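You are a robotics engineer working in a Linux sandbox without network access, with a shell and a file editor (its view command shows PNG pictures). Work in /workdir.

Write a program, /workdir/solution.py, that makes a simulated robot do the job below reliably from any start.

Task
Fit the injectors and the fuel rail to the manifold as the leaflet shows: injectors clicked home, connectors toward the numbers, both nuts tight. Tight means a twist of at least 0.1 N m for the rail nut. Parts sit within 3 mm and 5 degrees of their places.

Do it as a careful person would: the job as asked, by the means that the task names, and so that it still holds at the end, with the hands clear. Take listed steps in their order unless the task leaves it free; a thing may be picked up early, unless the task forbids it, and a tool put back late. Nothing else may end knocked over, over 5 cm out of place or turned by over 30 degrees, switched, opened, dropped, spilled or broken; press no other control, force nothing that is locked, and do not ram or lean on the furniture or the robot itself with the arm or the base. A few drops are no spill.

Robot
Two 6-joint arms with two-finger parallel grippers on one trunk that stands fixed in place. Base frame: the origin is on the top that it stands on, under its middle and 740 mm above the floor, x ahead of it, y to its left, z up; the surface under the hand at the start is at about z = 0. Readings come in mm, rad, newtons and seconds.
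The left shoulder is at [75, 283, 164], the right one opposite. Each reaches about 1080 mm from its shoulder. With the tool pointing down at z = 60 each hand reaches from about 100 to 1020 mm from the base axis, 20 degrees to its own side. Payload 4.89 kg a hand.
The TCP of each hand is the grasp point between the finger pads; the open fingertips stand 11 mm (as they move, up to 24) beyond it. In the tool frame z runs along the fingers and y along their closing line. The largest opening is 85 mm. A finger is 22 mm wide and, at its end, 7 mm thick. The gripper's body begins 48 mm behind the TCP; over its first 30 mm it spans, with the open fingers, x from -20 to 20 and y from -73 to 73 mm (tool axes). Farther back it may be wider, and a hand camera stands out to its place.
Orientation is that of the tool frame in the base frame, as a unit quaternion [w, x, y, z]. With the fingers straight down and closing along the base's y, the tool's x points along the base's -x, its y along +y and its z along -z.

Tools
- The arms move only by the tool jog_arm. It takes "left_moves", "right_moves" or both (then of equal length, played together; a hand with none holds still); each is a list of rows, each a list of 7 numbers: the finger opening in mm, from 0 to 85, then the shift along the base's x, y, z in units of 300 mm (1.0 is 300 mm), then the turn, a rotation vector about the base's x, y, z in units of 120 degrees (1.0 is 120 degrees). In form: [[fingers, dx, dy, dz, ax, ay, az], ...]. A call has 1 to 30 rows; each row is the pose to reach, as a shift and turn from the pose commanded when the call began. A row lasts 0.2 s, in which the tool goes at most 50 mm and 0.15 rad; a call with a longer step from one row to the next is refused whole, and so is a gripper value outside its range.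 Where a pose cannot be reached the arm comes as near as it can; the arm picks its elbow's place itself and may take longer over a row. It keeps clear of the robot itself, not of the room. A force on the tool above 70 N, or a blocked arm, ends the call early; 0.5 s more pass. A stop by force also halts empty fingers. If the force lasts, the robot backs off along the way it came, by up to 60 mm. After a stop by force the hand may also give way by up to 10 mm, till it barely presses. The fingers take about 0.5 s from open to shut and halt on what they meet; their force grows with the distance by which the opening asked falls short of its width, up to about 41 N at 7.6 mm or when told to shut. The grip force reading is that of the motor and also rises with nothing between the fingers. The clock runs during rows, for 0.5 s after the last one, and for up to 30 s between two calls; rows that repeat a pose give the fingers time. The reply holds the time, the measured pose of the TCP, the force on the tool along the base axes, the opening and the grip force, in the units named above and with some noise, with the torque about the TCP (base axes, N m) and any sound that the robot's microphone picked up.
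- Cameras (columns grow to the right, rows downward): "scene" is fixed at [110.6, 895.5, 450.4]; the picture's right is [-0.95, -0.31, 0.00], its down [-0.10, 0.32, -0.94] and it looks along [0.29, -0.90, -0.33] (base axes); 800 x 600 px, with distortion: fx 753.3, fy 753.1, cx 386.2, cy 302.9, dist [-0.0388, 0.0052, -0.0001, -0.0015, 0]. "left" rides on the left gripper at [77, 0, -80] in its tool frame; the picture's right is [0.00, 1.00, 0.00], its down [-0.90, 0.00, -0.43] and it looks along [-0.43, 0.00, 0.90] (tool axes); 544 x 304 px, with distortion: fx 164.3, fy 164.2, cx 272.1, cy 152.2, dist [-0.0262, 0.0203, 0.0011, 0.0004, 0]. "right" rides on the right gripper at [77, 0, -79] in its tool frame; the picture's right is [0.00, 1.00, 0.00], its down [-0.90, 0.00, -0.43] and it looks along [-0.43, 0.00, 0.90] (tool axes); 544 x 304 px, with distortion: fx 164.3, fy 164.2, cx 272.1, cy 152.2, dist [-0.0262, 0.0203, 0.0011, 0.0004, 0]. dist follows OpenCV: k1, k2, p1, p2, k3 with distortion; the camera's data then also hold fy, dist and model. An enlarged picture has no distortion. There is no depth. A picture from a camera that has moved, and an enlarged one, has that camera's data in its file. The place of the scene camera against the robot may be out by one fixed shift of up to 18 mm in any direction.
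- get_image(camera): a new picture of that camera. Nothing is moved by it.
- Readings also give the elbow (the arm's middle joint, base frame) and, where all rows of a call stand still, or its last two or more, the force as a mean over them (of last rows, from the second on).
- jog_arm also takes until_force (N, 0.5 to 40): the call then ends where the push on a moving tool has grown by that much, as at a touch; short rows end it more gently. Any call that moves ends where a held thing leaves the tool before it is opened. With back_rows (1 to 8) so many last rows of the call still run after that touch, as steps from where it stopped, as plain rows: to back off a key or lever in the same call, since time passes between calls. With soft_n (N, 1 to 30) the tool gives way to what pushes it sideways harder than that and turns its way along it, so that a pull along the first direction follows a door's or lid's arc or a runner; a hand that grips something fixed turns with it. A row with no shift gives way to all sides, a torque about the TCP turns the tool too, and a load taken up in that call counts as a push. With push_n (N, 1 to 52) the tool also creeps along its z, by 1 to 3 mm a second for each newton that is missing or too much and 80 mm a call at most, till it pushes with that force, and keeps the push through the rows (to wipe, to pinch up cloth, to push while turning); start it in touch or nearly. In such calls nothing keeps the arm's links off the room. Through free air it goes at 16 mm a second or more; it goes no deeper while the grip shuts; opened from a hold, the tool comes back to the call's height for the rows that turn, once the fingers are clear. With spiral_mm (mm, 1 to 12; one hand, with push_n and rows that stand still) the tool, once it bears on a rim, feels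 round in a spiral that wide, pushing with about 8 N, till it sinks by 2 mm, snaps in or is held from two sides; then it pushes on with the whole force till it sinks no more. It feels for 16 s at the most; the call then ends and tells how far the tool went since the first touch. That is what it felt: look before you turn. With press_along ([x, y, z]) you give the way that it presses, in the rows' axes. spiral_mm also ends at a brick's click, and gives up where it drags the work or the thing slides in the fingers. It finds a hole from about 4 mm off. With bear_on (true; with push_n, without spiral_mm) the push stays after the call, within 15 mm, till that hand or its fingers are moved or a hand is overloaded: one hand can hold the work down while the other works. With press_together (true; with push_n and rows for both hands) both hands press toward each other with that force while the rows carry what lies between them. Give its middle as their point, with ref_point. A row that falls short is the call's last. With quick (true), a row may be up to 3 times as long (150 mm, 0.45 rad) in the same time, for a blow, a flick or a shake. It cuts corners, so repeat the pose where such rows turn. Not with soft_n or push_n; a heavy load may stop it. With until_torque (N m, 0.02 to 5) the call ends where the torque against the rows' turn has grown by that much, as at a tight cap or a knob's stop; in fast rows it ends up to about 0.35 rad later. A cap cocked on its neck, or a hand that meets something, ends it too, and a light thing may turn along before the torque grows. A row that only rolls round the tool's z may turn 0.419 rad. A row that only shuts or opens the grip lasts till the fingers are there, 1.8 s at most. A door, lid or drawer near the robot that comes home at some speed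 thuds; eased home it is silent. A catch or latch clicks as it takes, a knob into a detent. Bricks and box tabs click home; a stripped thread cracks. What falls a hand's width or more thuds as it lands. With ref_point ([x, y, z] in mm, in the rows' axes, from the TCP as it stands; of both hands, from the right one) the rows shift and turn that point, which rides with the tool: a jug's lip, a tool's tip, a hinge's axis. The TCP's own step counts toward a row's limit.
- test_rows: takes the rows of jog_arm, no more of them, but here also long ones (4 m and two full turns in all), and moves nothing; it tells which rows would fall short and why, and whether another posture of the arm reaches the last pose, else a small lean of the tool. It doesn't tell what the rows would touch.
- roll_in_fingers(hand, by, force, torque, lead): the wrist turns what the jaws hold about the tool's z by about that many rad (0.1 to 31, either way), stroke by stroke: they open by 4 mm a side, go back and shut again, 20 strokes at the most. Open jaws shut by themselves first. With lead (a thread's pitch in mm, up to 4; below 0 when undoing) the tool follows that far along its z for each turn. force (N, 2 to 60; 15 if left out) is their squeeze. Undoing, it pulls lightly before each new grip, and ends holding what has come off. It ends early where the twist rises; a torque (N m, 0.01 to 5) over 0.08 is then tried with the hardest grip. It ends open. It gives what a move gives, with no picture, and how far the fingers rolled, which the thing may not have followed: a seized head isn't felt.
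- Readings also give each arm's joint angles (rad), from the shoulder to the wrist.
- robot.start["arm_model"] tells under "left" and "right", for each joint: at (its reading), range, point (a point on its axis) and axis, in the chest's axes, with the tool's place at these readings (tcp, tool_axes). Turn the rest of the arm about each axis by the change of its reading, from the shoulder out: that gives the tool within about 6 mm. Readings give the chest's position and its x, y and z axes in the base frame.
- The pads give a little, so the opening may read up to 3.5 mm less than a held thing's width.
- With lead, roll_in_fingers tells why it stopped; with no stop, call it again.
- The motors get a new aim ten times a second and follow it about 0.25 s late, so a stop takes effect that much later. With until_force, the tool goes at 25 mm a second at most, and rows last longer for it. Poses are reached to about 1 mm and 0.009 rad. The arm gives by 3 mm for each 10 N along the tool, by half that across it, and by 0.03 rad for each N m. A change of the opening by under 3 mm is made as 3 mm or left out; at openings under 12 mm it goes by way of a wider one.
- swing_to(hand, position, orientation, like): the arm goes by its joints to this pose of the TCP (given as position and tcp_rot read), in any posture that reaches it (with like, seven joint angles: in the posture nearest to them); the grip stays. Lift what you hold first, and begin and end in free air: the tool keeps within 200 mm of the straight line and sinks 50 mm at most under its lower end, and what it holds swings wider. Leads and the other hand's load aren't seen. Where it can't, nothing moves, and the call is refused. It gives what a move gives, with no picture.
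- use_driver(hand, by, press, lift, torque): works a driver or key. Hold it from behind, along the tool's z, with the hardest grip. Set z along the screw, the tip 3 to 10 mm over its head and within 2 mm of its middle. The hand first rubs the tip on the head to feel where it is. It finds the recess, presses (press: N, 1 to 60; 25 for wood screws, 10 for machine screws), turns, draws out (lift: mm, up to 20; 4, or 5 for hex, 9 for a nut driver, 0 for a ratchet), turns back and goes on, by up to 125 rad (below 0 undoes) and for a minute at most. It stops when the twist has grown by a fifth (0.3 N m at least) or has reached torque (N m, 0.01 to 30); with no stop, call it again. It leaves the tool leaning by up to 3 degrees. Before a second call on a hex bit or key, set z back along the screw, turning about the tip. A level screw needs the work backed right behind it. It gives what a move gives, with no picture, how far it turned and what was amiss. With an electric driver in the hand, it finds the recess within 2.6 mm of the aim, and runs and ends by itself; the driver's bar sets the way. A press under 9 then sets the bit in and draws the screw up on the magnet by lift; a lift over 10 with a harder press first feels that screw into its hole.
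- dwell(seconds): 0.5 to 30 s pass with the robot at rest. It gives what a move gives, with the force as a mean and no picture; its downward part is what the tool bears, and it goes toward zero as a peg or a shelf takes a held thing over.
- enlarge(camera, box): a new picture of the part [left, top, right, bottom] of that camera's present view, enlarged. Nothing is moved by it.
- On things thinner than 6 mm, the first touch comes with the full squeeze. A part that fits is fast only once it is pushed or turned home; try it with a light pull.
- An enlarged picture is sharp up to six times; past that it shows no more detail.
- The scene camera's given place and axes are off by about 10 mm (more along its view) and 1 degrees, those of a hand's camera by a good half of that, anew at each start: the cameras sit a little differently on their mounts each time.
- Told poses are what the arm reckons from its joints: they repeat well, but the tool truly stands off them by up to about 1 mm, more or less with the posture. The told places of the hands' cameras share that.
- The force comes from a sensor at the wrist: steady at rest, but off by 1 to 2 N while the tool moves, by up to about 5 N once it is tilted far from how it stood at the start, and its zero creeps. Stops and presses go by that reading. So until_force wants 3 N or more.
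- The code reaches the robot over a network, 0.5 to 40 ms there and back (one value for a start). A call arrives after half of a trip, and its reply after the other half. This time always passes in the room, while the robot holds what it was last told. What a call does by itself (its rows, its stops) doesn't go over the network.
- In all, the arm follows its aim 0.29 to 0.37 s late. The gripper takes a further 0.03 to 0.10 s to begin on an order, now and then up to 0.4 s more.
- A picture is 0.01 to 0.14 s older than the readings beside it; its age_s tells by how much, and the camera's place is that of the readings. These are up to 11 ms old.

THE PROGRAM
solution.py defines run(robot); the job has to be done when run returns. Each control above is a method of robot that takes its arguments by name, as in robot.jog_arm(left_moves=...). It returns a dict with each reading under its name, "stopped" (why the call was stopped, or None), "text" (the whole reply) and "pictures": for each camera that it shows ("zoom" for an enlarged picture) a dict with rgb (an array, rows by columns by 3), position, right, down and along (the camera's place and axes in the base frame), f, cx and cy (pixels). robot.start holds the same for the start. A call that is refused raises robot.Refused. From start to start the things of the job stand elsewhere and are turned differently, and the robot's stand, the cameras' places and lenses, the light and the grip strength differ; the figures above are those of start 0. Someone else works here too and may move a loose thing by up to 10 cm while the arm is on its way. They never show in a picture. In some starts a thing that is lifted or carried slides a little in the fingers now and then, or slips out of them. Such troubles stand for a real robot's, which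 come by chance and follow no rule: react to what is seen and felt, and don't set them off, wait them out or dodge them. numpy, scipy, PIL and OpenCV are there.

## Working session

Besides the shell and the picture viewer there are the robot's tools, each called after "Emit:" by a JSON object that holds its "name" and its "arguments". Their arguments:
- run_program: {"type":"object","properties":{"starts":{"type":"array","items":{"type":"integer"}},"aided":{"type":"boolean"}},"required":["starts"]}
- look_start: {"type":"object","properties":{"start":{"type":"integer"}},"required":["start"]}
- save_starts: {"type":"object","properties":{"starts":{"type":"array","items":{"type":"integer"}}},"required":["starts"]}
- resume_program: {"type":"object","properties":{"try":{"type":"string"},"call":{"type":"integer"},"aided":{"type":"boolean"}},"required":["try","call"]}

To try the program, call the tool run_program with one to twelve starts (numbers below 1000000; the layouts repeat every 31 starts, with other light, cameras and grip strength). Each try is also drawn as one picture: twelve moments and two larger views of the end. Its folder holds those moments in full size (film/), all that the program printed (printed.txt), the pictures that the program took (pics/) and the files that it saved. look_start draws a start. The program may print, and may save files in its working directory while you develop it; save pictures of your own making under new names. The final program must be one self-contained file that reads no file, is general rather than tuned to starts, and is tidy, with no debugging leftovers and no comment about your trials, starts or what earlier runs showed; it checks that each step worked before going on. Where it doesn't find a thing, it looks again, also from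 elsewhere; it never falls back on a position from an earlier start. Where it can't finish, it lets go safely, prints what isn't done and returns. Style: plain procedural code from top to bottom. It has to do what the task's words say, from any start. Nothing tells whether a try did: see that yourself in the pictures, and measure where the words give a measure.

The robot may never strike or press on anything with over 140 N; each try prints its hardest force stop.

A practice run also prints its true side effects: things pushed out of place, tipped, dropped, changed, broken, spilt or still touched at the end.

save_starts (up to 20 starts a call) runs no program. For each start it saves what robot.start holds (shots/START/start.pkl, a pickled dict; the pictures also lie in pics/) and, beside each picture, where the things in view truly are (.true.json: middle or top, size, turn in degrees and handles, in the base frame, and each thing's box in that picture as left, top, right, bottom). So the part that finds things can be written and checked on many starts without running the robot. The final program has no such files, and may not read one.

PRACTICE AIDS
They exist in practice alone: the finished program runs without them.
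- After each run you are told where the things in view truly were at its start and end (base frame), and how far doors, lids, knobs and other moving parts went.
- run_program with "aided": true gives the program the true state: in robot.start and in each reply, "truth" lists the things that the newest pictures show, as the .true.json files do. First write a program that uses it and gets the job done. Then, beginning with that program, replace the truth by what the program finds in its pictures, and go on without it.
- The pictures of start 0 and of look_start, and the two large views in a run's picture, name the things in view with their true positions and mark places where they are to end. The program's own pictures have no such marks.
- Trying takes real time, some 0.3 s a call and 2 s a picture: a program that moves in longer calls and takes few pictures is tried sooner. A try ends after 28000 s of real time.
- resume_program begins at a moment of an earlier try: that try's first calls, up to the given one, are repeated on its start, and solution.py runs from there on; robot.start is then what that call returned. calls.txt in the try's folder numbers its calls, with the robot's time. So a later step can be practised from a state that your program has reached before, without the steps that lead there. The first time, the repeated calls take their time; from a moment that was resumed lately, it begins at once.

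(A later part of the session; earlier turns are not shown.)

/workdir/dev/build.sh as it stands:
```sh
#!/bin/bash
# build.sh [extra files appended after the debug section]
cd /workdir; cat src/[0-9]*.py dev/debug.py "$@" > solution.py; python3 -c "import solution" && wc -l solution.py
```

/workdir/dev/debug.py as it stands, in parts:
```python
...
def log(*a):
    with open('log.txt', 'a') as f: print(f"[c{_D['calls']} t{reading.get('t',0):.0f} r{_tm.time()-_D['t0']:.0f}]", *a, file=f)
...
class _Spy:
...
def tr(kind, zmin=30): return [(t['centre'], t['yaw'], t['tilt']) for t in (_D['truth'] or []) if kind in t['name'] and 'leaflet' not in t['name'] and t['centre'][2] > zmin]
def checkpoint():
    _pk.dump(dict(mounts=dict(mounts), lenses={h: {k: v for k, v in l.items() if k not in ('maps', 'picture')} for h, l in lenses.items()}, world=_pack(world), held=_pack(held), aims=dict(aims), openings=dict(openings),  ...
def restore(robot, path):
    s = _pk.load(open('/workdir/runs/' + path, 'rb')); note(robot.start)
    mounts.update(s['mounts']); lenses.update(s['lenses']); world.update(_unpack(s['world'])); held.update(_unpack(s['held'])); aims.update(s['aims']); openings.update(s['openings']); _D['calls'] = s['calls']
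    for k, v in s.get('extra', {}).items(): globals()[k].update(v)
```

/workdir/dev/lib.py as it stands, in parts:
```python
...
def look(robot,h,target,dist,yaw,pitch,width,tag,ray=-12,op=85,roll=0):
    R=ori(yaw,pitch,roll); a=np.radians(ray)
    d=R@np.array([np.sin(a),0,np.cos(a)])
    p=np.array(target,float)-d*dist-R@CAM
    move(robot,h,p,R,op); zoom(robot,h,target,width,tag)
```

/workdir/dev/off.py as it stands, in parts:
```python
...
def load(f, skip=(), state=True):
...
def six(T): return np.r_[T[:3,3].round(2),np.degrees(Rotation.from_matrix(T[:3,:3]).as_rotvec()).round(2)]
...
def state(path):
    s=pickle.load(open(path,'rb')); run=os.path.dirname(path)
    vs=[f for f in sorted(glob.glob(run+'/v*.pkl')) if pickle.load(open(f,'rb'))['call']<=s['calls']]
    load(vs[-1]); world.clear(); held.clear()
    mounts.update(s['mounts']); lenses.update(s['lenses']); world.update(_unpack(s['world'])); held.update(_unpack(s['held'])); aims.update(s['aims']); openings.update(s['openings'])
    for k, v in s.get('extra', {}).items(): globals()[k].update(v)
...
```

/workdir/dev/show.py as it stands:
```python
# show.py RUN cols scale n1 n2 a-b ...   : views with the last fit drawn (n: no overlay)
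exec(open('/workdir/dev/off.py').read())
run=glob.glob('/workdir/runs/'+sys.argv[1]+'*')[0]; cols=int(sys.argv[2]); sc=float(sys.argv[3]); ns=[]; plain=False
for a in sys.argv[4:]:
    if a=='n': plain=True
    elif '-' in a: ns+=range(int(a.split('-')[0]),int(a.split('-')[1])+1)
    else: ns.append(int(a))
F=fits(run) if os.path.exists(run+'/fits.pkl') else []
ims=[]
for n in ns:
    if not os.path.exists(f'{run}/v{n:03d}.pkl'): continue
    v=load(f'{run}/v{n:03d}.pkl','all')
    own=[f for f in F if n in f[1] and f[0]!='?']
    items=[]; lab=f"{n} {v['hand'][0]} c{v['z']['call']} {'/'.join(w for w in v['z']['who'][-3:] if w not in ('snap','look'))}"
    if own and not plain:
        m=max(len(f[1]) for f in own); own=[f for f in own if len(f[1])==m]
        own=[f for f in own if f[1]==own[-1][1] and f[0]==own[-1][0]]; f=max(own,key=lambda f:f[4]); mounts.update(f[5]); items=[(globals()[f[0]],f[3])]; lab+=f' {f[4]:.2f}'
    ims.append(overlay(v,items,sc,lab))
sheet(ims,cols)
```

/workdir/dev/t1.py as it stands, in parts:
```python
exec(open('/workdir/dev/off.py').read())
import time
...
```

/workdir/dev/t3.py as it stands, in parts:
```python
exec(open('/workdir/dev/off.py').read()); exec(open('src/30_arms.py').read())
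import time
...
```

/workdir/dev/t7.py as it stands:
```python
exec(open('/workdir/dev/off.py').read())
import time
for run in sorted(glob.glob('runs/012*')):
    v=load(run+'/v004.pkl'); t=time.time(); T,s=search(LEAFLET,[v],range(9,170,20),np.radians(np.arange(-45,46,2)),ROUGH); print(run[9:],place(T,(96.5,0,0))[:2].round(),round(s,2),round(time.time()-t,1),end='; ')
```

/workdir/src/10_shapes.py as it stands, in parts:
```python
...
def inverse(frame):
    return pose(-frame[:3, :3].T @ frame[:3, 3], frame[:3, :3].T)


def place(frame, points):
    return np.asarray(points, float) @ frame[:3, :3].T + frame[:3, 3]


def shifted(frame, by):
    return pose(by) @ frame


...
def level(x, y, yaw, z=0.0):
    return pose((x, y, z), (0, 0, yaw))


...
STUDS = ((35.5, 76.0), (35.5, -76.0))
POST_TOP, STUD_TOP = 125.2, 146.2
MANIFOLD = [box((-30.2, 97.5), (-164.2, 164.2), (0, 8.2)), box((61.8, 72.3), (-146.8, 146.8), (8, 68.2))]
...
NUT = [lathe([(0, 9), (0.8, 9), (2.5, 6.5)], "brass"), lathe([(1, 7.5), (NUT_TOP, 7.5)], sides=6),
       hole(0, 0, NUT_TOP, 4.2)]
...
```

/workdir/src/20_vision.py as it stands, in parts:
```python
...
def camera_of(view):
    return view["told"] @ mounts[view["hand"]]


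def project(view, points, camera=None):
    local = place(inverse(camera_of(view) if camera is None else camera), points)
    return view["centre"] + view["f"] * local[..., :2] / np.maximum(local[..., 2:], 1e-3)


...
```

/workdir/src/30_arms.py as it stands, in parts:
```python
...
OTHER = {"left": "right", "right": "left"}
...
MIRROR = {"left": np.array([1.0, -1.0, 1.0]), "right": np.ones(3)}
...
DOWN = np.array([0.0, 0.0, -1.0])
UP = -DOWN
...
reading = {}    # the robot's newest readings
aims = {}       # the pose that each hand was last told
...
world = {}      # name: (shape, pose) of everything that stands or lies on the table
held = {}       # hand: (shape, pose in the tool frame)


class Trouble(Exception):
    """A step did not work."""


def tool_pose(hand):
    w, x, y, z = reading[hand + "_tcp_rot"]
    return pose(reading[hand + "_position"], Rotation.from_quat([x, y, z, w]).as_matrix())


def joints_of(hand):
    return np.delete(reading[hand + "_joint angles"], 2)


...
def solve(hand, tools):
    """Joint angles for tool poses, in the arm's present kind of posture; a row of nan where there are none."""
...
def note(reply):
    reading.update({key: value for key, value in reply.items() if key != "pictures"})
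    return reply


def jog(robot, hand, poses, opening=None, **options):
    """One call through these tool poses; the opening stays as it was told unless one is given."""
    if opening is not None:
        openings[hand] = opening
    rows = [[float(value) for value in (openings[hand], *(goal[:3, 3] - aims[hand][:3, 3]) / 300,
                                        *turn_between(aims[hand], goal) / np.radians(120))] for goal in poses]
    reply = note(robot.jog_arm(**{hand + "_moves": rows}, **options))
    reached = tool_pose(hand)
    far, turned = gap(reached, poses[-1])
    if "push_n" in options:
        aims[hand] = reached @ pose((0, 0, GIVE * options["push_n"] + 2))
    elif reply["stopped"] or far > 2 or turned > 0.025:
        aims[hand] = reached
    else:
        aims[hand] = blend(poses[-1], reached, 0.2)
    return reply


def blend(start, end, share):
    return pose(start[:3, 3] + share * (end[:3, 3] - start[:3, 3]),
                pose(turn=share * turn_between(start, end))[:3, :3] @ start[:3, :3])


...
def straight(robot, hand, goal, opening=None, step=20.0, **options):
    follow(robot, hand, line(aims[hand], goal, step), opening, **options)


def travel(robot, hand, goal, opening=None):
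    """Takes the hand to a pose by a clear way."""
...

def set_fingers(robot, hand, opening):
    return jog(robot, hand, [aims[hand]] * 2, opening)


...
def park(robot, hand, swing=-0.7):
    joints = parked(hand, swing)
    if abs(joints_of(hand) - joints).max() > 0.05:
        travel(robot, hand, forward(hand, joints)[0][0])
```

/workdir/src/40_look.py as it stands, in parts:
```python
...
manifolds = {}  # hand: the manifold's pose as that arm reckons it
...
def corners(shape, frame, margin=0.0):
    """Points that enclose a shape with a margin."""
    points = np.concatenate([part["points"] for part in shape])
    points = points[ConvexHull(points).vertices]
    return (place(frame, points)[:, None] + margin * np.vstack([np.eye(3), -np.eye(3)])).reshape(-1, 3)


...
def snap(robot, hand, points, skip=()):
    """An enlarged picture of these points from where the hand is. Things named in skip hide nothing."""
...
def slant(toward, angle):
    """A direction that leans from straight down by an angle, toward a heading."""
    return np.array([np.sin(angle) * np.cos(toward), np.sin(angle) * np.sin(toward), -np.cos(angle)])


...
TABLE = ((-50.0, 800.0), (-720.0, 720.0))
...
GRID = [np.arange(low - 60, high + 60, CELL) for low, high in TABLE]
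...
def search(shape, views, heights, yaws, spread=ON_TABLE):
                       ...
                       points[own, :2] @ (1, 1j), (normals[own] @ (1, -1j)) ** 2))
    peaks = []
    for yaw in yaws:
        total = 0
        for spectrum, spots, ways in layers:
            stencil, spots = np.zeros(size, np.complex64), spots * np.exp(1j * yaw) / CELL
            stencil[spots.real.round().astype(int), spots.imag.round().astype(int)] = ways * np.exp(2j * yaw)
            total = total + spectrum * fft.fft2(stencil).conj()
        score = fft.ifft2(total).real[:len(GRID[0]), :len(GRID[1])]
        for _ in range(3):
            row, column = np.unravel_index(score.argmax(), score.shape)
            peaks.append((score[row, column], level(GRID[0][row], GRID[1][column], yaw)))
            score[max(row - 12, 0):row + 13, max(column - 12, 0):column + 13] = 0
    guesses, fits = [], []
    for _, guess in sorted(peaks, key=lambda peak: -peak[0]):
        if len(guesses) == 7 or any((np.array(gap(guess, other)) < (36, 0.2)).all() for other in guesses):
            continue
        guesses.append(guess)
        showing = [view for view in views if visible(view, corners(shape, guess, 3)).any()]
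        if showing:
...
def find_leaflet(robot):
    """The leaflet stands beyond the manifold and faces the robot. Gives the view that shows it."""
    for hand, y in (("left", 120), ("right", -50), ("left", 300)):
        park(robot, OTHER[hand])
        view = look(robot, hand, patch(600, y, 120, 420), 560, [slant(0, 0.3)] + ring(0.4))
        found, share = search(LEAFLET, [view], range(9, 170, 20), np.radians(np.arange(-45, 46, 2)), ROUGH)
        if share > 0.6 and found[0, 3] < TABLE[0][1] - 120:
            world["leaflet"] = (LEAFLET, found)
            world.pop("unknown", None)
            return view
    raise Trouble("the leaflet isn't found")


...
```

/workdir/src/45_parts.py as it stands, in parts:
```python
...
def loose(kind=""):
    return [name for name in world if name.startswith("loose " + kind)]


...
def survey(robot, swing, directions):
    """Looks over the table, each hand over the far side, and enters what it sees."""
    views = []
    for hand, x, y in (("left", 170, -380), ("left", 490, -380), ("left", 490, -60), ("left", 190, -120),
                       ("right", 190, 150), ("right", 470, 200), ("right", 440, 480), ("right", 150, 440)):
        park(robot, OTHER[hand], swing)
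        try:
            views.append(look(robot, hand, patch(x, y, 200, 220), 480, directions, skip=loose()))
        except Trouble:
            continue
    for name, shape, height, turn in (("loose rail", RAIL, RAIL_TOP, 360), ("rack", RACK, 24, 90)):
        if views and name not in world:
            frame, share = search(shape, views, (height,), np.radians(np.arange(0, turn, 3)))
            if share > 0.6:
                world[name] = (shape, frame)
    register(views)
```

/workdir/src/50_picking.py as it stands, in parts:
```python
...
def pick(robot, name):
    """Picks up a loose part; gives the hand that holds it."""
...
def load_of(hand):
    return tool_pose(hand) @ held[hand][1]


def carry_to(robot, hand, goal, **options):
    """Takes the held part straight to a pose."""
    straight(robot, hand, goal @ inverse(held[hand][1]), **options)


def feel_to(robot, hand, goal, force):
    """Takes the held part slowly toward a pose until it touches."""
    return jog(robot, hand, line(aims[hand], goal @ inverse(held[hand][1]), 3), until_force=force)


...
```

View /workdir/pics/a.png

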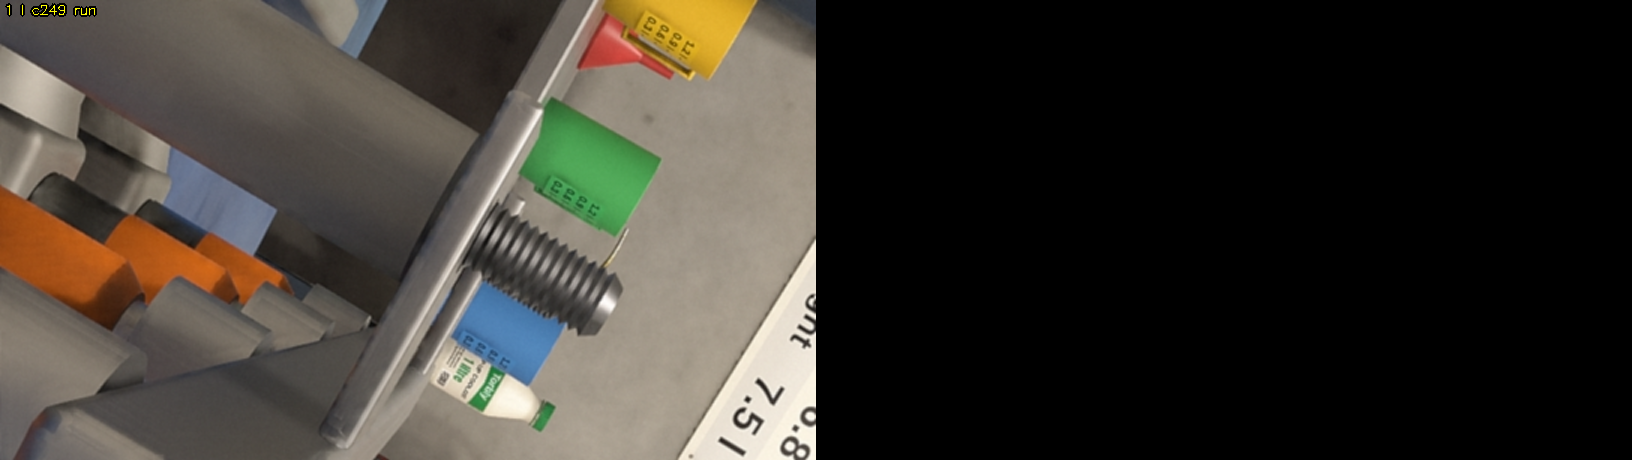

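```bash
cd /workdir && cat > dev/t8.py <<'EOF'
exec(open('/workdir/dev/off.py').read())
state('runs/017_start0/state0249.pkl')
v=load('runs/017_start0/v001.pkl','all')
M=manifolds['left']; print(six(M), six(inverse(M)@camera_of(v)), v['f'])
im=cv2.resize(v['rgb'][:,:,::-1],None,fx=3,fy=3,interpolation=cv2.INTER_CUBIC)
def dot(p,c,l=None):
    q=(project(v,place(M,p))+.5)*3-.5
    cv2.circle(im,tuple(q.round().astype(int)),2,c,-1)
    if l: cv2.putText(im,l,tuple((q+(4,4)).round().astype(int)),cv2.FONT_HERSHEY_SIMPLEX,.4,c,1)
for z in range(120,152,2): dot((35.5,76,z),(0,255,255),str(z))
for z in range(122,134,1): dot((48.8,88,z),(0,0,255),str(z) if z%2==0 else None); dot((20,88,z),(0,0,255),str(z) if z%2==0 else None)
for x in (31.5,39.5): 
  for z in range(130,148,2): dot((x,76,z),(255,0,255))
cv2.imwrite('pics/a.png',im[100:900,600:1400])
EOF
python3 dev/t8.py
```

```text
[336.27  30.85   0.     0.     0.    -0.12] [ 29.61 245.17 136.89  69.88 -52.98  37.16] 978.9
```

View /workdir/pics/a.png

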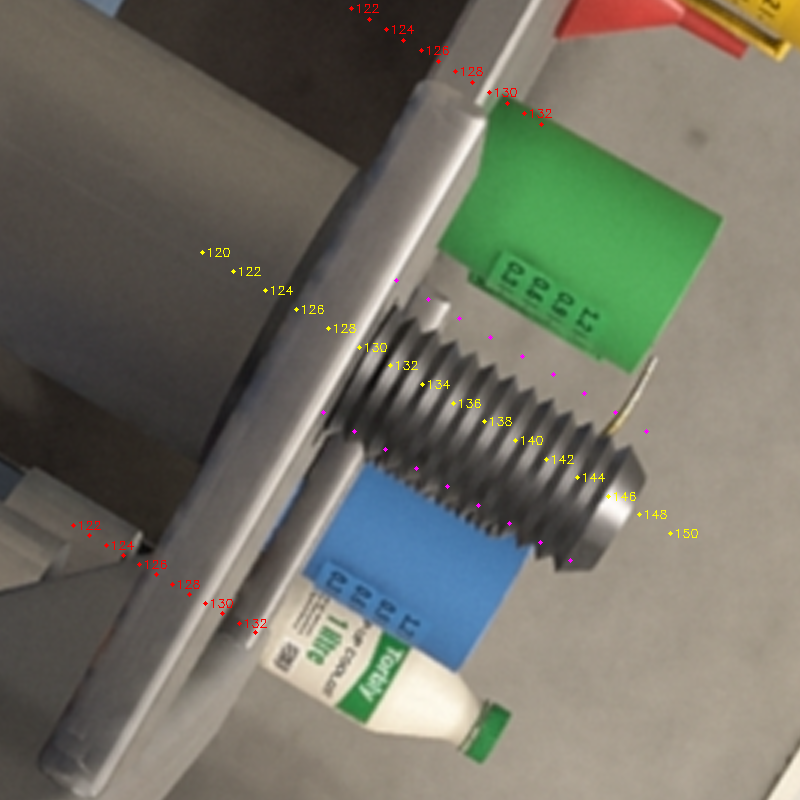

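```bash
cd /workdir && cat > dev/x4.py <<'EOF'
def run(robot):
    robot=_Spy(robot); restore(robot,'017_start0/state0249.pkl'); [next(serials) for _ in range(40)]
    try:
        straight(robot,'left',shifted(aims['left'],UP*100))
        park(robot,'left')
        hand=pick(robot,loose('nut')[0]); other=OTHER[hand]
        park(robot,other)
        x,y=STUDS[0]
        top=manifolds[hand]@level(x,y,0,147)
        goals=[top@level(0,0,yaw) for yaw in np.arange(12)*np.pi/6]
        js=solve(hand,np.array(goals)@inverse(held[hand][1]))
        top=goals[np.nanargmin(abs(js[:,5]))]
        travel(robot,hand,shifted(top,UP*30)@inverse(held[hand][1]))
        carry_to(robot,hand,shifted(top,UP*12))
        points=np.vstack([corners(NUT,load_of(hand),4),corners(NUT,shifted(top,DOWN*20),8)])
        snap(robot,hand,points,['manifold','rail'])
        directions = [slant(-MIRROR[hand][1] * toward, angle) for angle in (1.2, 1.0, 0.8) for toward in (1.0, 0.7, 1.3, 0.4,1.6)]
        look(robot,other,points,190,directions,3,['manifold','rail'])
        log(six(held[hand][1]),six(load_of(hand)),tr('nut',0))
        checkpoint()
        r=feel_to(robot,hand,shifted(top,DOWN*10),4)
        log('touch',six(inverse(top)@load_of(hand)),tr('nut'))
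        snap(robot,other,points,['manifold','rail'])
        checkpoint()
        for k in range(5):
            r=note(robot.roll_in_fingers(hand=hand,by=25,lead=1.25,torque=0.25,force=20))
            snap(robot,other,points,['manifold','rail'])
            log('rolled',six(inverse(top)@tool_pose(hand)),tr('nut'),joints_of(hand))
    finally: checkpoint()
EOF
dev/build.sh dev/x4.py
```

```text
1405 solution.py
```

Emit:
{"name": "resume_program", "arguments": {"try": "017_start0", "call": 249, "aided": true}}

```text
start 0: the program ran to its end; ended at 658 s after 31 calls; force stops 0; side effects: none; picture: runs/018_start0/film.png
truly, at the start (base frame, mm): fuel rail middle [186.0, -211.0, 17.0], turned 163.0 degrees; orange injector middle [451.0, 99.0, 13.0], turned 21.0 degrees; orange injector middle [437.0, 299.0, 9.0], turned -36.0 degrees; orange injector middle [153.0, 325.0, 9.0], turned -148.0 degrees; orange injector middle [298.0, 72.0, 15.0], turned -169.0 degrees; rail nut middle [553.0, -346.0, 7.0], turned 148.0 degrees; rail nut middle [461.0, -59.0, 7.0], turned -126.0 degrees; fuel rail leaflet middle [612.0, 178.0, 133.0], turned -92.0 degrees
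truly, at the end (base frame, mm): fuel rail middle [354.0, 19.0, 113.0], turned -90.0 degrees; orange injector middle [328.0, 68.0, 72.0], turned -90.0 degrees; orange injector middle [328.0, -8.0, 72.0], turned -90.0 degrees; orange injector middle [328.0, -84.0, 72.0], turned -90.0 degrees; orange injector middle [328.0, 144.0, 72.0], turned -91.0 degrees; rail nut middle [371.0, 106.0, 137.0], turned -170.0 degrees; rail nut middle [461.0, -59.0, 7.0], turned -126.0 degrees; fuel rail leaflet middle [612.0, 178.0, 133.0], turned -92.0 degrees
```

```bash
cd /workdir && cat runs/018_start0/log.txt | cut -c1-600; cat runs/018_start0/printed.txt; python3 dev/show.py 018 3 1 1-12 
```

```text
[c256 t464 r17] confirm [ 553.4  -345.14    0.      0.     -0.     -2.03] 0.93 0.98 [-0.02  0.04  0.    0.   -0.   -0.43]
[c258 t466 r19] confirm [ 553.35 -345.03    0.      0.     -0.     -2.23] 0.99 1.0 [-0.05  0.11 -0.    0.   -0.   -0.21]
[c258 t466 r19] grip right -0.7 0.1 [   0.     -0.     28.25   -0.   -180.     -0.  ] 28
[c261 t469 r22]    jog_arm right {'until_force': 8} |  | [] [553.2, -344.7, 28.4] F [0.3, -1.3, 0.1] M [0.16, 0.04, 0.01] op 27.6 0.0
[c268 t482 r35] [ -0.33  -0.21  28.4   -0.27 179.66  -0.37] [370.76 106.6  159.     0.15   0.18  60.08] [([371.0, 106.0, 166.0], -150.0, 0), ([461.0, -59.0, 7.0], -126.0, 0)]
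[c269 t482 r38]    jog_arm right {'until_force': 4} | stopped in row 8 (right hand): the force on the tool changed by as much as  | [] [370.9, 106.4, 166.1] F [0.0, -0.4, 0.3] M [0.01, -0.07, 0.01] op 12.7 41.1
[c269 t484 r38] touch [ 0.01 -0.17 -9.3   0.11  0.13  0.04] [([371.0, 106.0, 145.0], -150.0, 0)]
[c271 t484 r99]    roll_in_fingers right {'hand': 'right', 'by': 25, 'lead': 1.25, 'torque': 0.25, 'force': 20} |  | ['fingers rolled: 18.5', 'strokes: 7'] [370.7, 106.2, 160.6] F [1.0, -0.7, 0.0] M [0.08, 0.14, 0.0] op 20.1 0.1
[c272 t546 r99] rolled [ -0.37   0.17  13.6  177.29  30.96  -0.65] [([371.0, 106.0, 141.0], -130.0, 0)] [0.82 0.34 1.66 1.99 1.57 2.57]
[c273 t546 r175]    roll_in_fingers right {'hand': 'right', 'by': 25, 'lead': 1.25, 'torque': 0.25, 'force': 20} |  | ['fingers rolled: 18.85', 'strokes: 7'] [370.9, 106.5, 156.7] F [0.4, -0.4, -0.2] M [0.03, 0.06, 0.0] op 20.1 0.0
[c274 t615 r176] rolled [  -0.01    0.15    9.7  -176.57  -30.44    0.08] [([371.0, 106.0, 137.0], -130.0, 0)] [0.81 0.34 1.67 2.   1.56 2.56]
[c275 t615 r200]    roll_in_fingers right {'hand': 'right', 'by': 25, 'lead': 1.25, 'torque': 0.25, 'force': 20} | the twist at the wrist rose to the torque asked for | ['fingers rolled: 0.489', 'strokes: 2', 'stopped: the twist at the wrist rose to the torque asked for'] [370.5, 106.6, 156.8] F [0.6, -0.2, -0.1] M [0.01, 0.08, 0.0] op 20.1 0.1
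[c276 t636 r201] rolled [  -0.12    0.55    9.8    66.83 -167.1    -0.65] [([371.0, 106.0, 137.0], -167.0, 0)] [ 0.81  0.34  1.67  2.    1.57 -0.99]
[c277 t636 r217]    roll_in_fingers right {'hand': 'right', 'by': 25, 'lead': 1.25, 'torque': 0.25, 'force': 20} | the twist at the wrist rose to the torque asked for | ['fingers rolled: 0.0', 'strokes: 2', 'stopped: the twist at the wrist rose to the torque asked for'] [370.5, 106.8, 156.7] F [0.0, -0.5, 0.4] M [0.05, -0.01, 0.01] op 20.1 0.0
[c278 t647 r217] rolled [  0.05   0.65   9.7  -58.8  170.11   0.4 ] [([371.0, 106.0, 137.0], -170.0, 0)] [ 0.82  0.34  1.67  2.    1.57 -0.9 ]
[c279 t647 r232]    roll_in_fingers right {'hand': 'right', 'by': 25, 'lead': 1.25, 'torque': 0.25, 'force': 20} | the twist at the wrist rose to the torque asked for | ['fingers rolled: 0.0', 'strokes: 2', 'stopped: the twist at the wrist rose to the torque asked for'] [370.4, 106.9, 156.7] F [0.2, 0.2, 0.6] M [-0.05, 0.0, 0.0] op 20.5 0.0
[c280 t658 r232] rolled [  0.09   0.78   9.7  -56.5  170.84   0.16] [([371.0, 106.0, 137.0], -170.0, 0)] [ 0.82  0.34  1.67  2.01  1.57 -0.87]
```

View /workdir/pics/a.png

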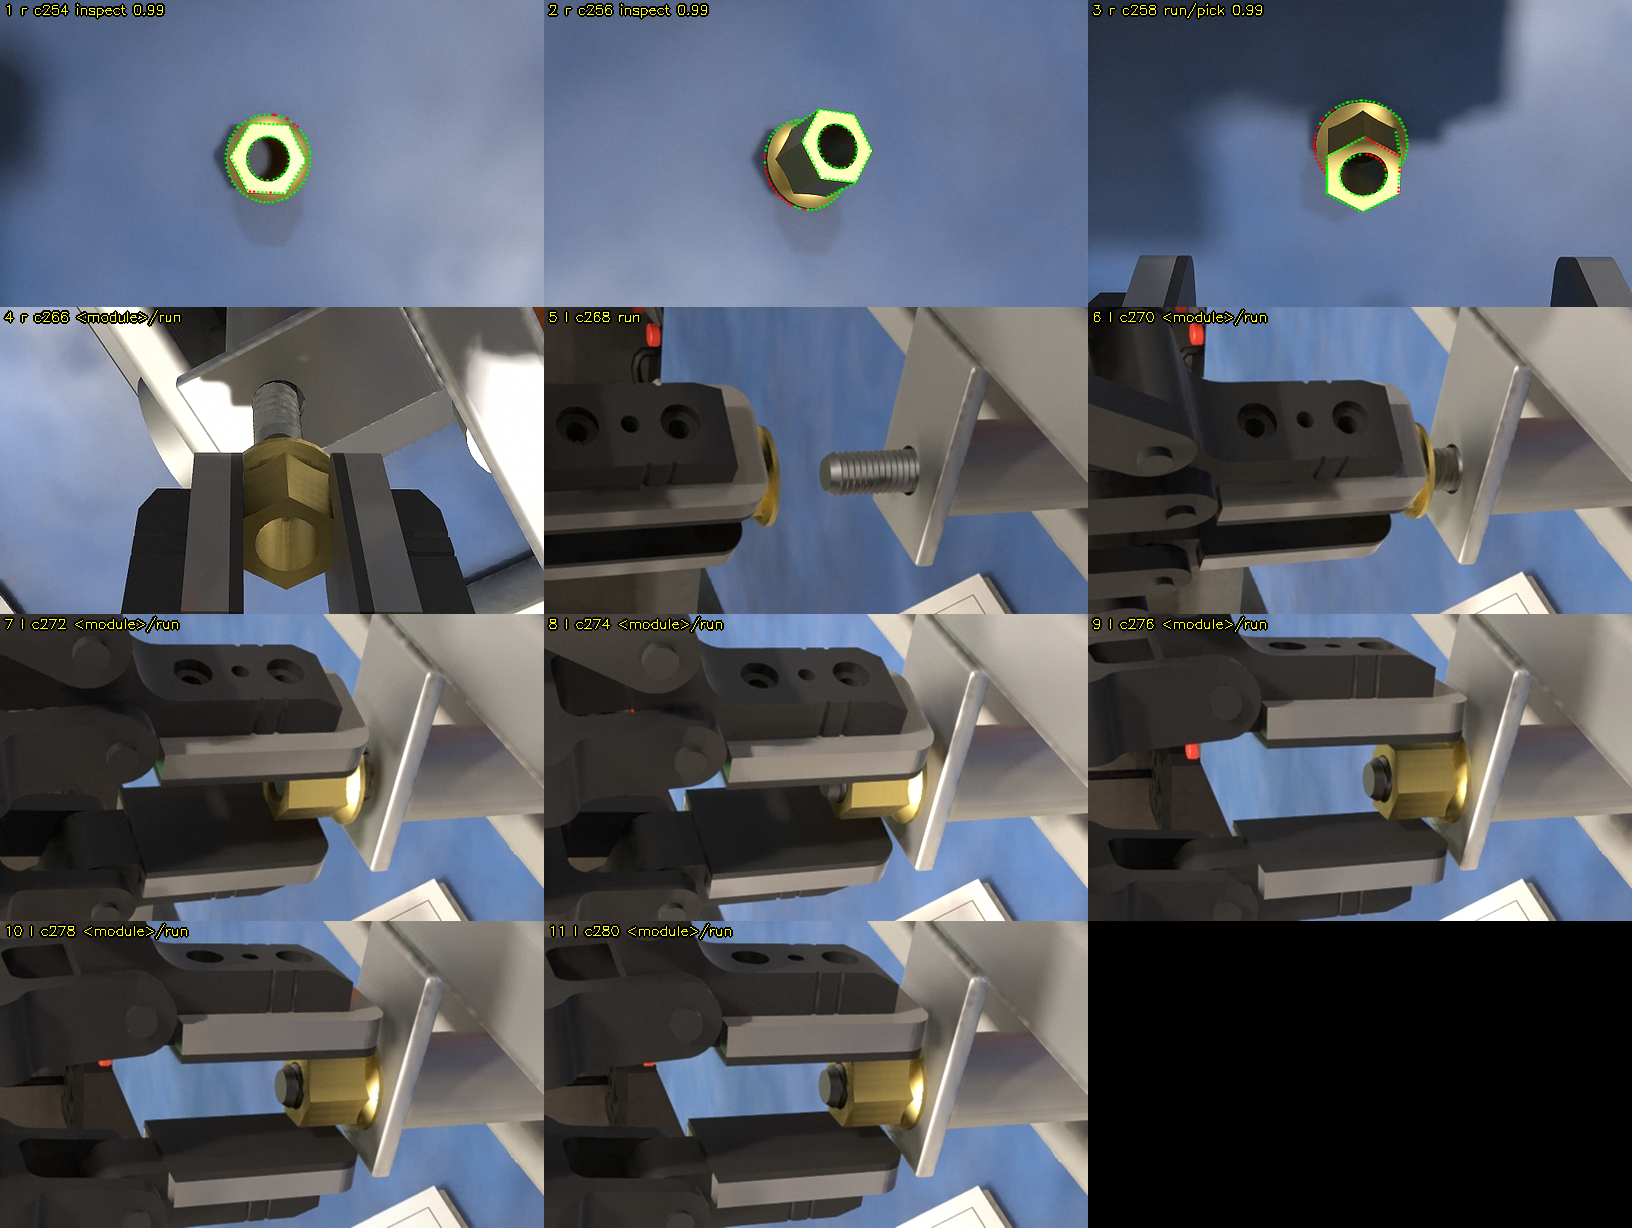

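```bash
cd /workdir && mkdir -p old && cp -r src old/src_a && python3 - <<'EOF'
import re
def sub(path, old, new, count=1):
    s=open(path).read(); assert s.count(old)>=1, (path, old); open(path,'w').write(s.replace(old,new,count))

sub('src/10_shapes.py','POST_TOP, STUD_TOP = 125.2, 146.2','POST_TOP, STUD_TOP = 125.8, 146.6')

# arms
sub('src/30_arms.py','''held = {}       # hand: (shape, pose in the tool frame)


class Trouble(Exception):
    """A step did not work."""
''','''held = {}       # hand: (shape, pose in the tool frame)
leads = []      # poses near which a part has gone missing


class Trouble(Exception):
    """A step did not work."""


class Dropped(Exception):
    """A part has left the fingers."""
''')
sub('src/30_arms.py','''        aims[hand] = blend(poses[-1], reached, 0.2)
    return reply
''','''        aims[hand] = blend(poses[-1], reached, 0.2)
    for holder in list(held):
        if reading[holder + "_opening"] < 5:
            leads.append(tool_pose(holder) @ held.pop(holder)[1])
            raise Dropped(f"the part has slipped out of the {holder} hand")
    return reply
''')
sub('src/30_arms.py','''def set_fingers(robot, hand, opening):
    return jog(robot, hand, [aims[hand]] * 2, opening)
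''','''def set_fingers(robot, hand, opening, rows=2):
    aim = aims[hand]
    jog(robot, hand, [aim] * rows, opening)
    aims[hand] = aim
''')

# look
sub('src/40_look.py','''        score = fft.ifft2(total).real[:len(GRID[0]), :len(GRID[1])]
''','''        score = fft.ifft2(total).real[:len(GRID[0]), :len(GRID[1])]
        score *= np.outer(*((axis + span.min() > low - 20) & (axis + span.max() < high + 20)
                            for axis, span, (low, high) in zip(GRID, place(level(0, 0, yaw), points).T, TABLE)))
''')
sub('src/40_look.py','''        if share > 0.6 and found[0, 3] < TABLE[0][1] - 120:''','''        if share > 0.6:''')
EOF
python3 dev/t7.py; echo; python3 - <<'EOF'
import json,glob
for k in range(20):
    t=json.load(open(glob.glob(f'/workdir/shots/{k}/pics/*scene*.true.json')[0]))['things']
    print(k,[(x['centre'][:2],x['yaw']) for x in t if 'leaflet' in x['name']],end='; ')
EOF
```

```text
start1 [639. 126.] 0.93 0.9; start10 [655.  95.] 0.94 0.9; start11 [598. 197.] 0.91 0.9; start3 [658. 109.] 0.98 0.9; start4 [633.  37.] 0.92 0.9; start5 [541. 207.] 0.86 0.9; start6 [547.  -5.] 0.97 0.9; start7 [632. 112.] 0.88 0.9; start8 [672. -17.] 0.88 0.8; start9 [598.  32.] 0.93 0.9; 
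0 [([612.0, 178.0], -92.0)]; 1 [([637.0, 123.0], -98.0)]; 2 [([603.0, 148.0], -87.0)]; 3 [([655.0, 120.0], -90.0)]; 4 [([630.0, 27.0], -93.0)]; 5 [([553.0, 208.0], -91.0)]; 6 []; 7 [([634.0, 112.0], -80.0)]; 8 [([669.0, -18.0], -90.0)]; 9 [([602.0, 30.0], -94.0)]; 10 [([657.0, 93.0], -96.0)]; 11 [([599.0, 196.0], -94.0)]; 12 [([649.0, 181.0], -96.0)]; 13 [([647.0, 242.0], -95.0)]; 14 [([621.0, 56.0], -90.0)]; 15 [([590.0, 112.0], -90.0)]; 16 [([605.0, 235.0], -101.0)]; 17 [([650.0, -26.0], -91.0)]; 18 []; 19 [([622.0, 112.0], -89.0)]; 
```

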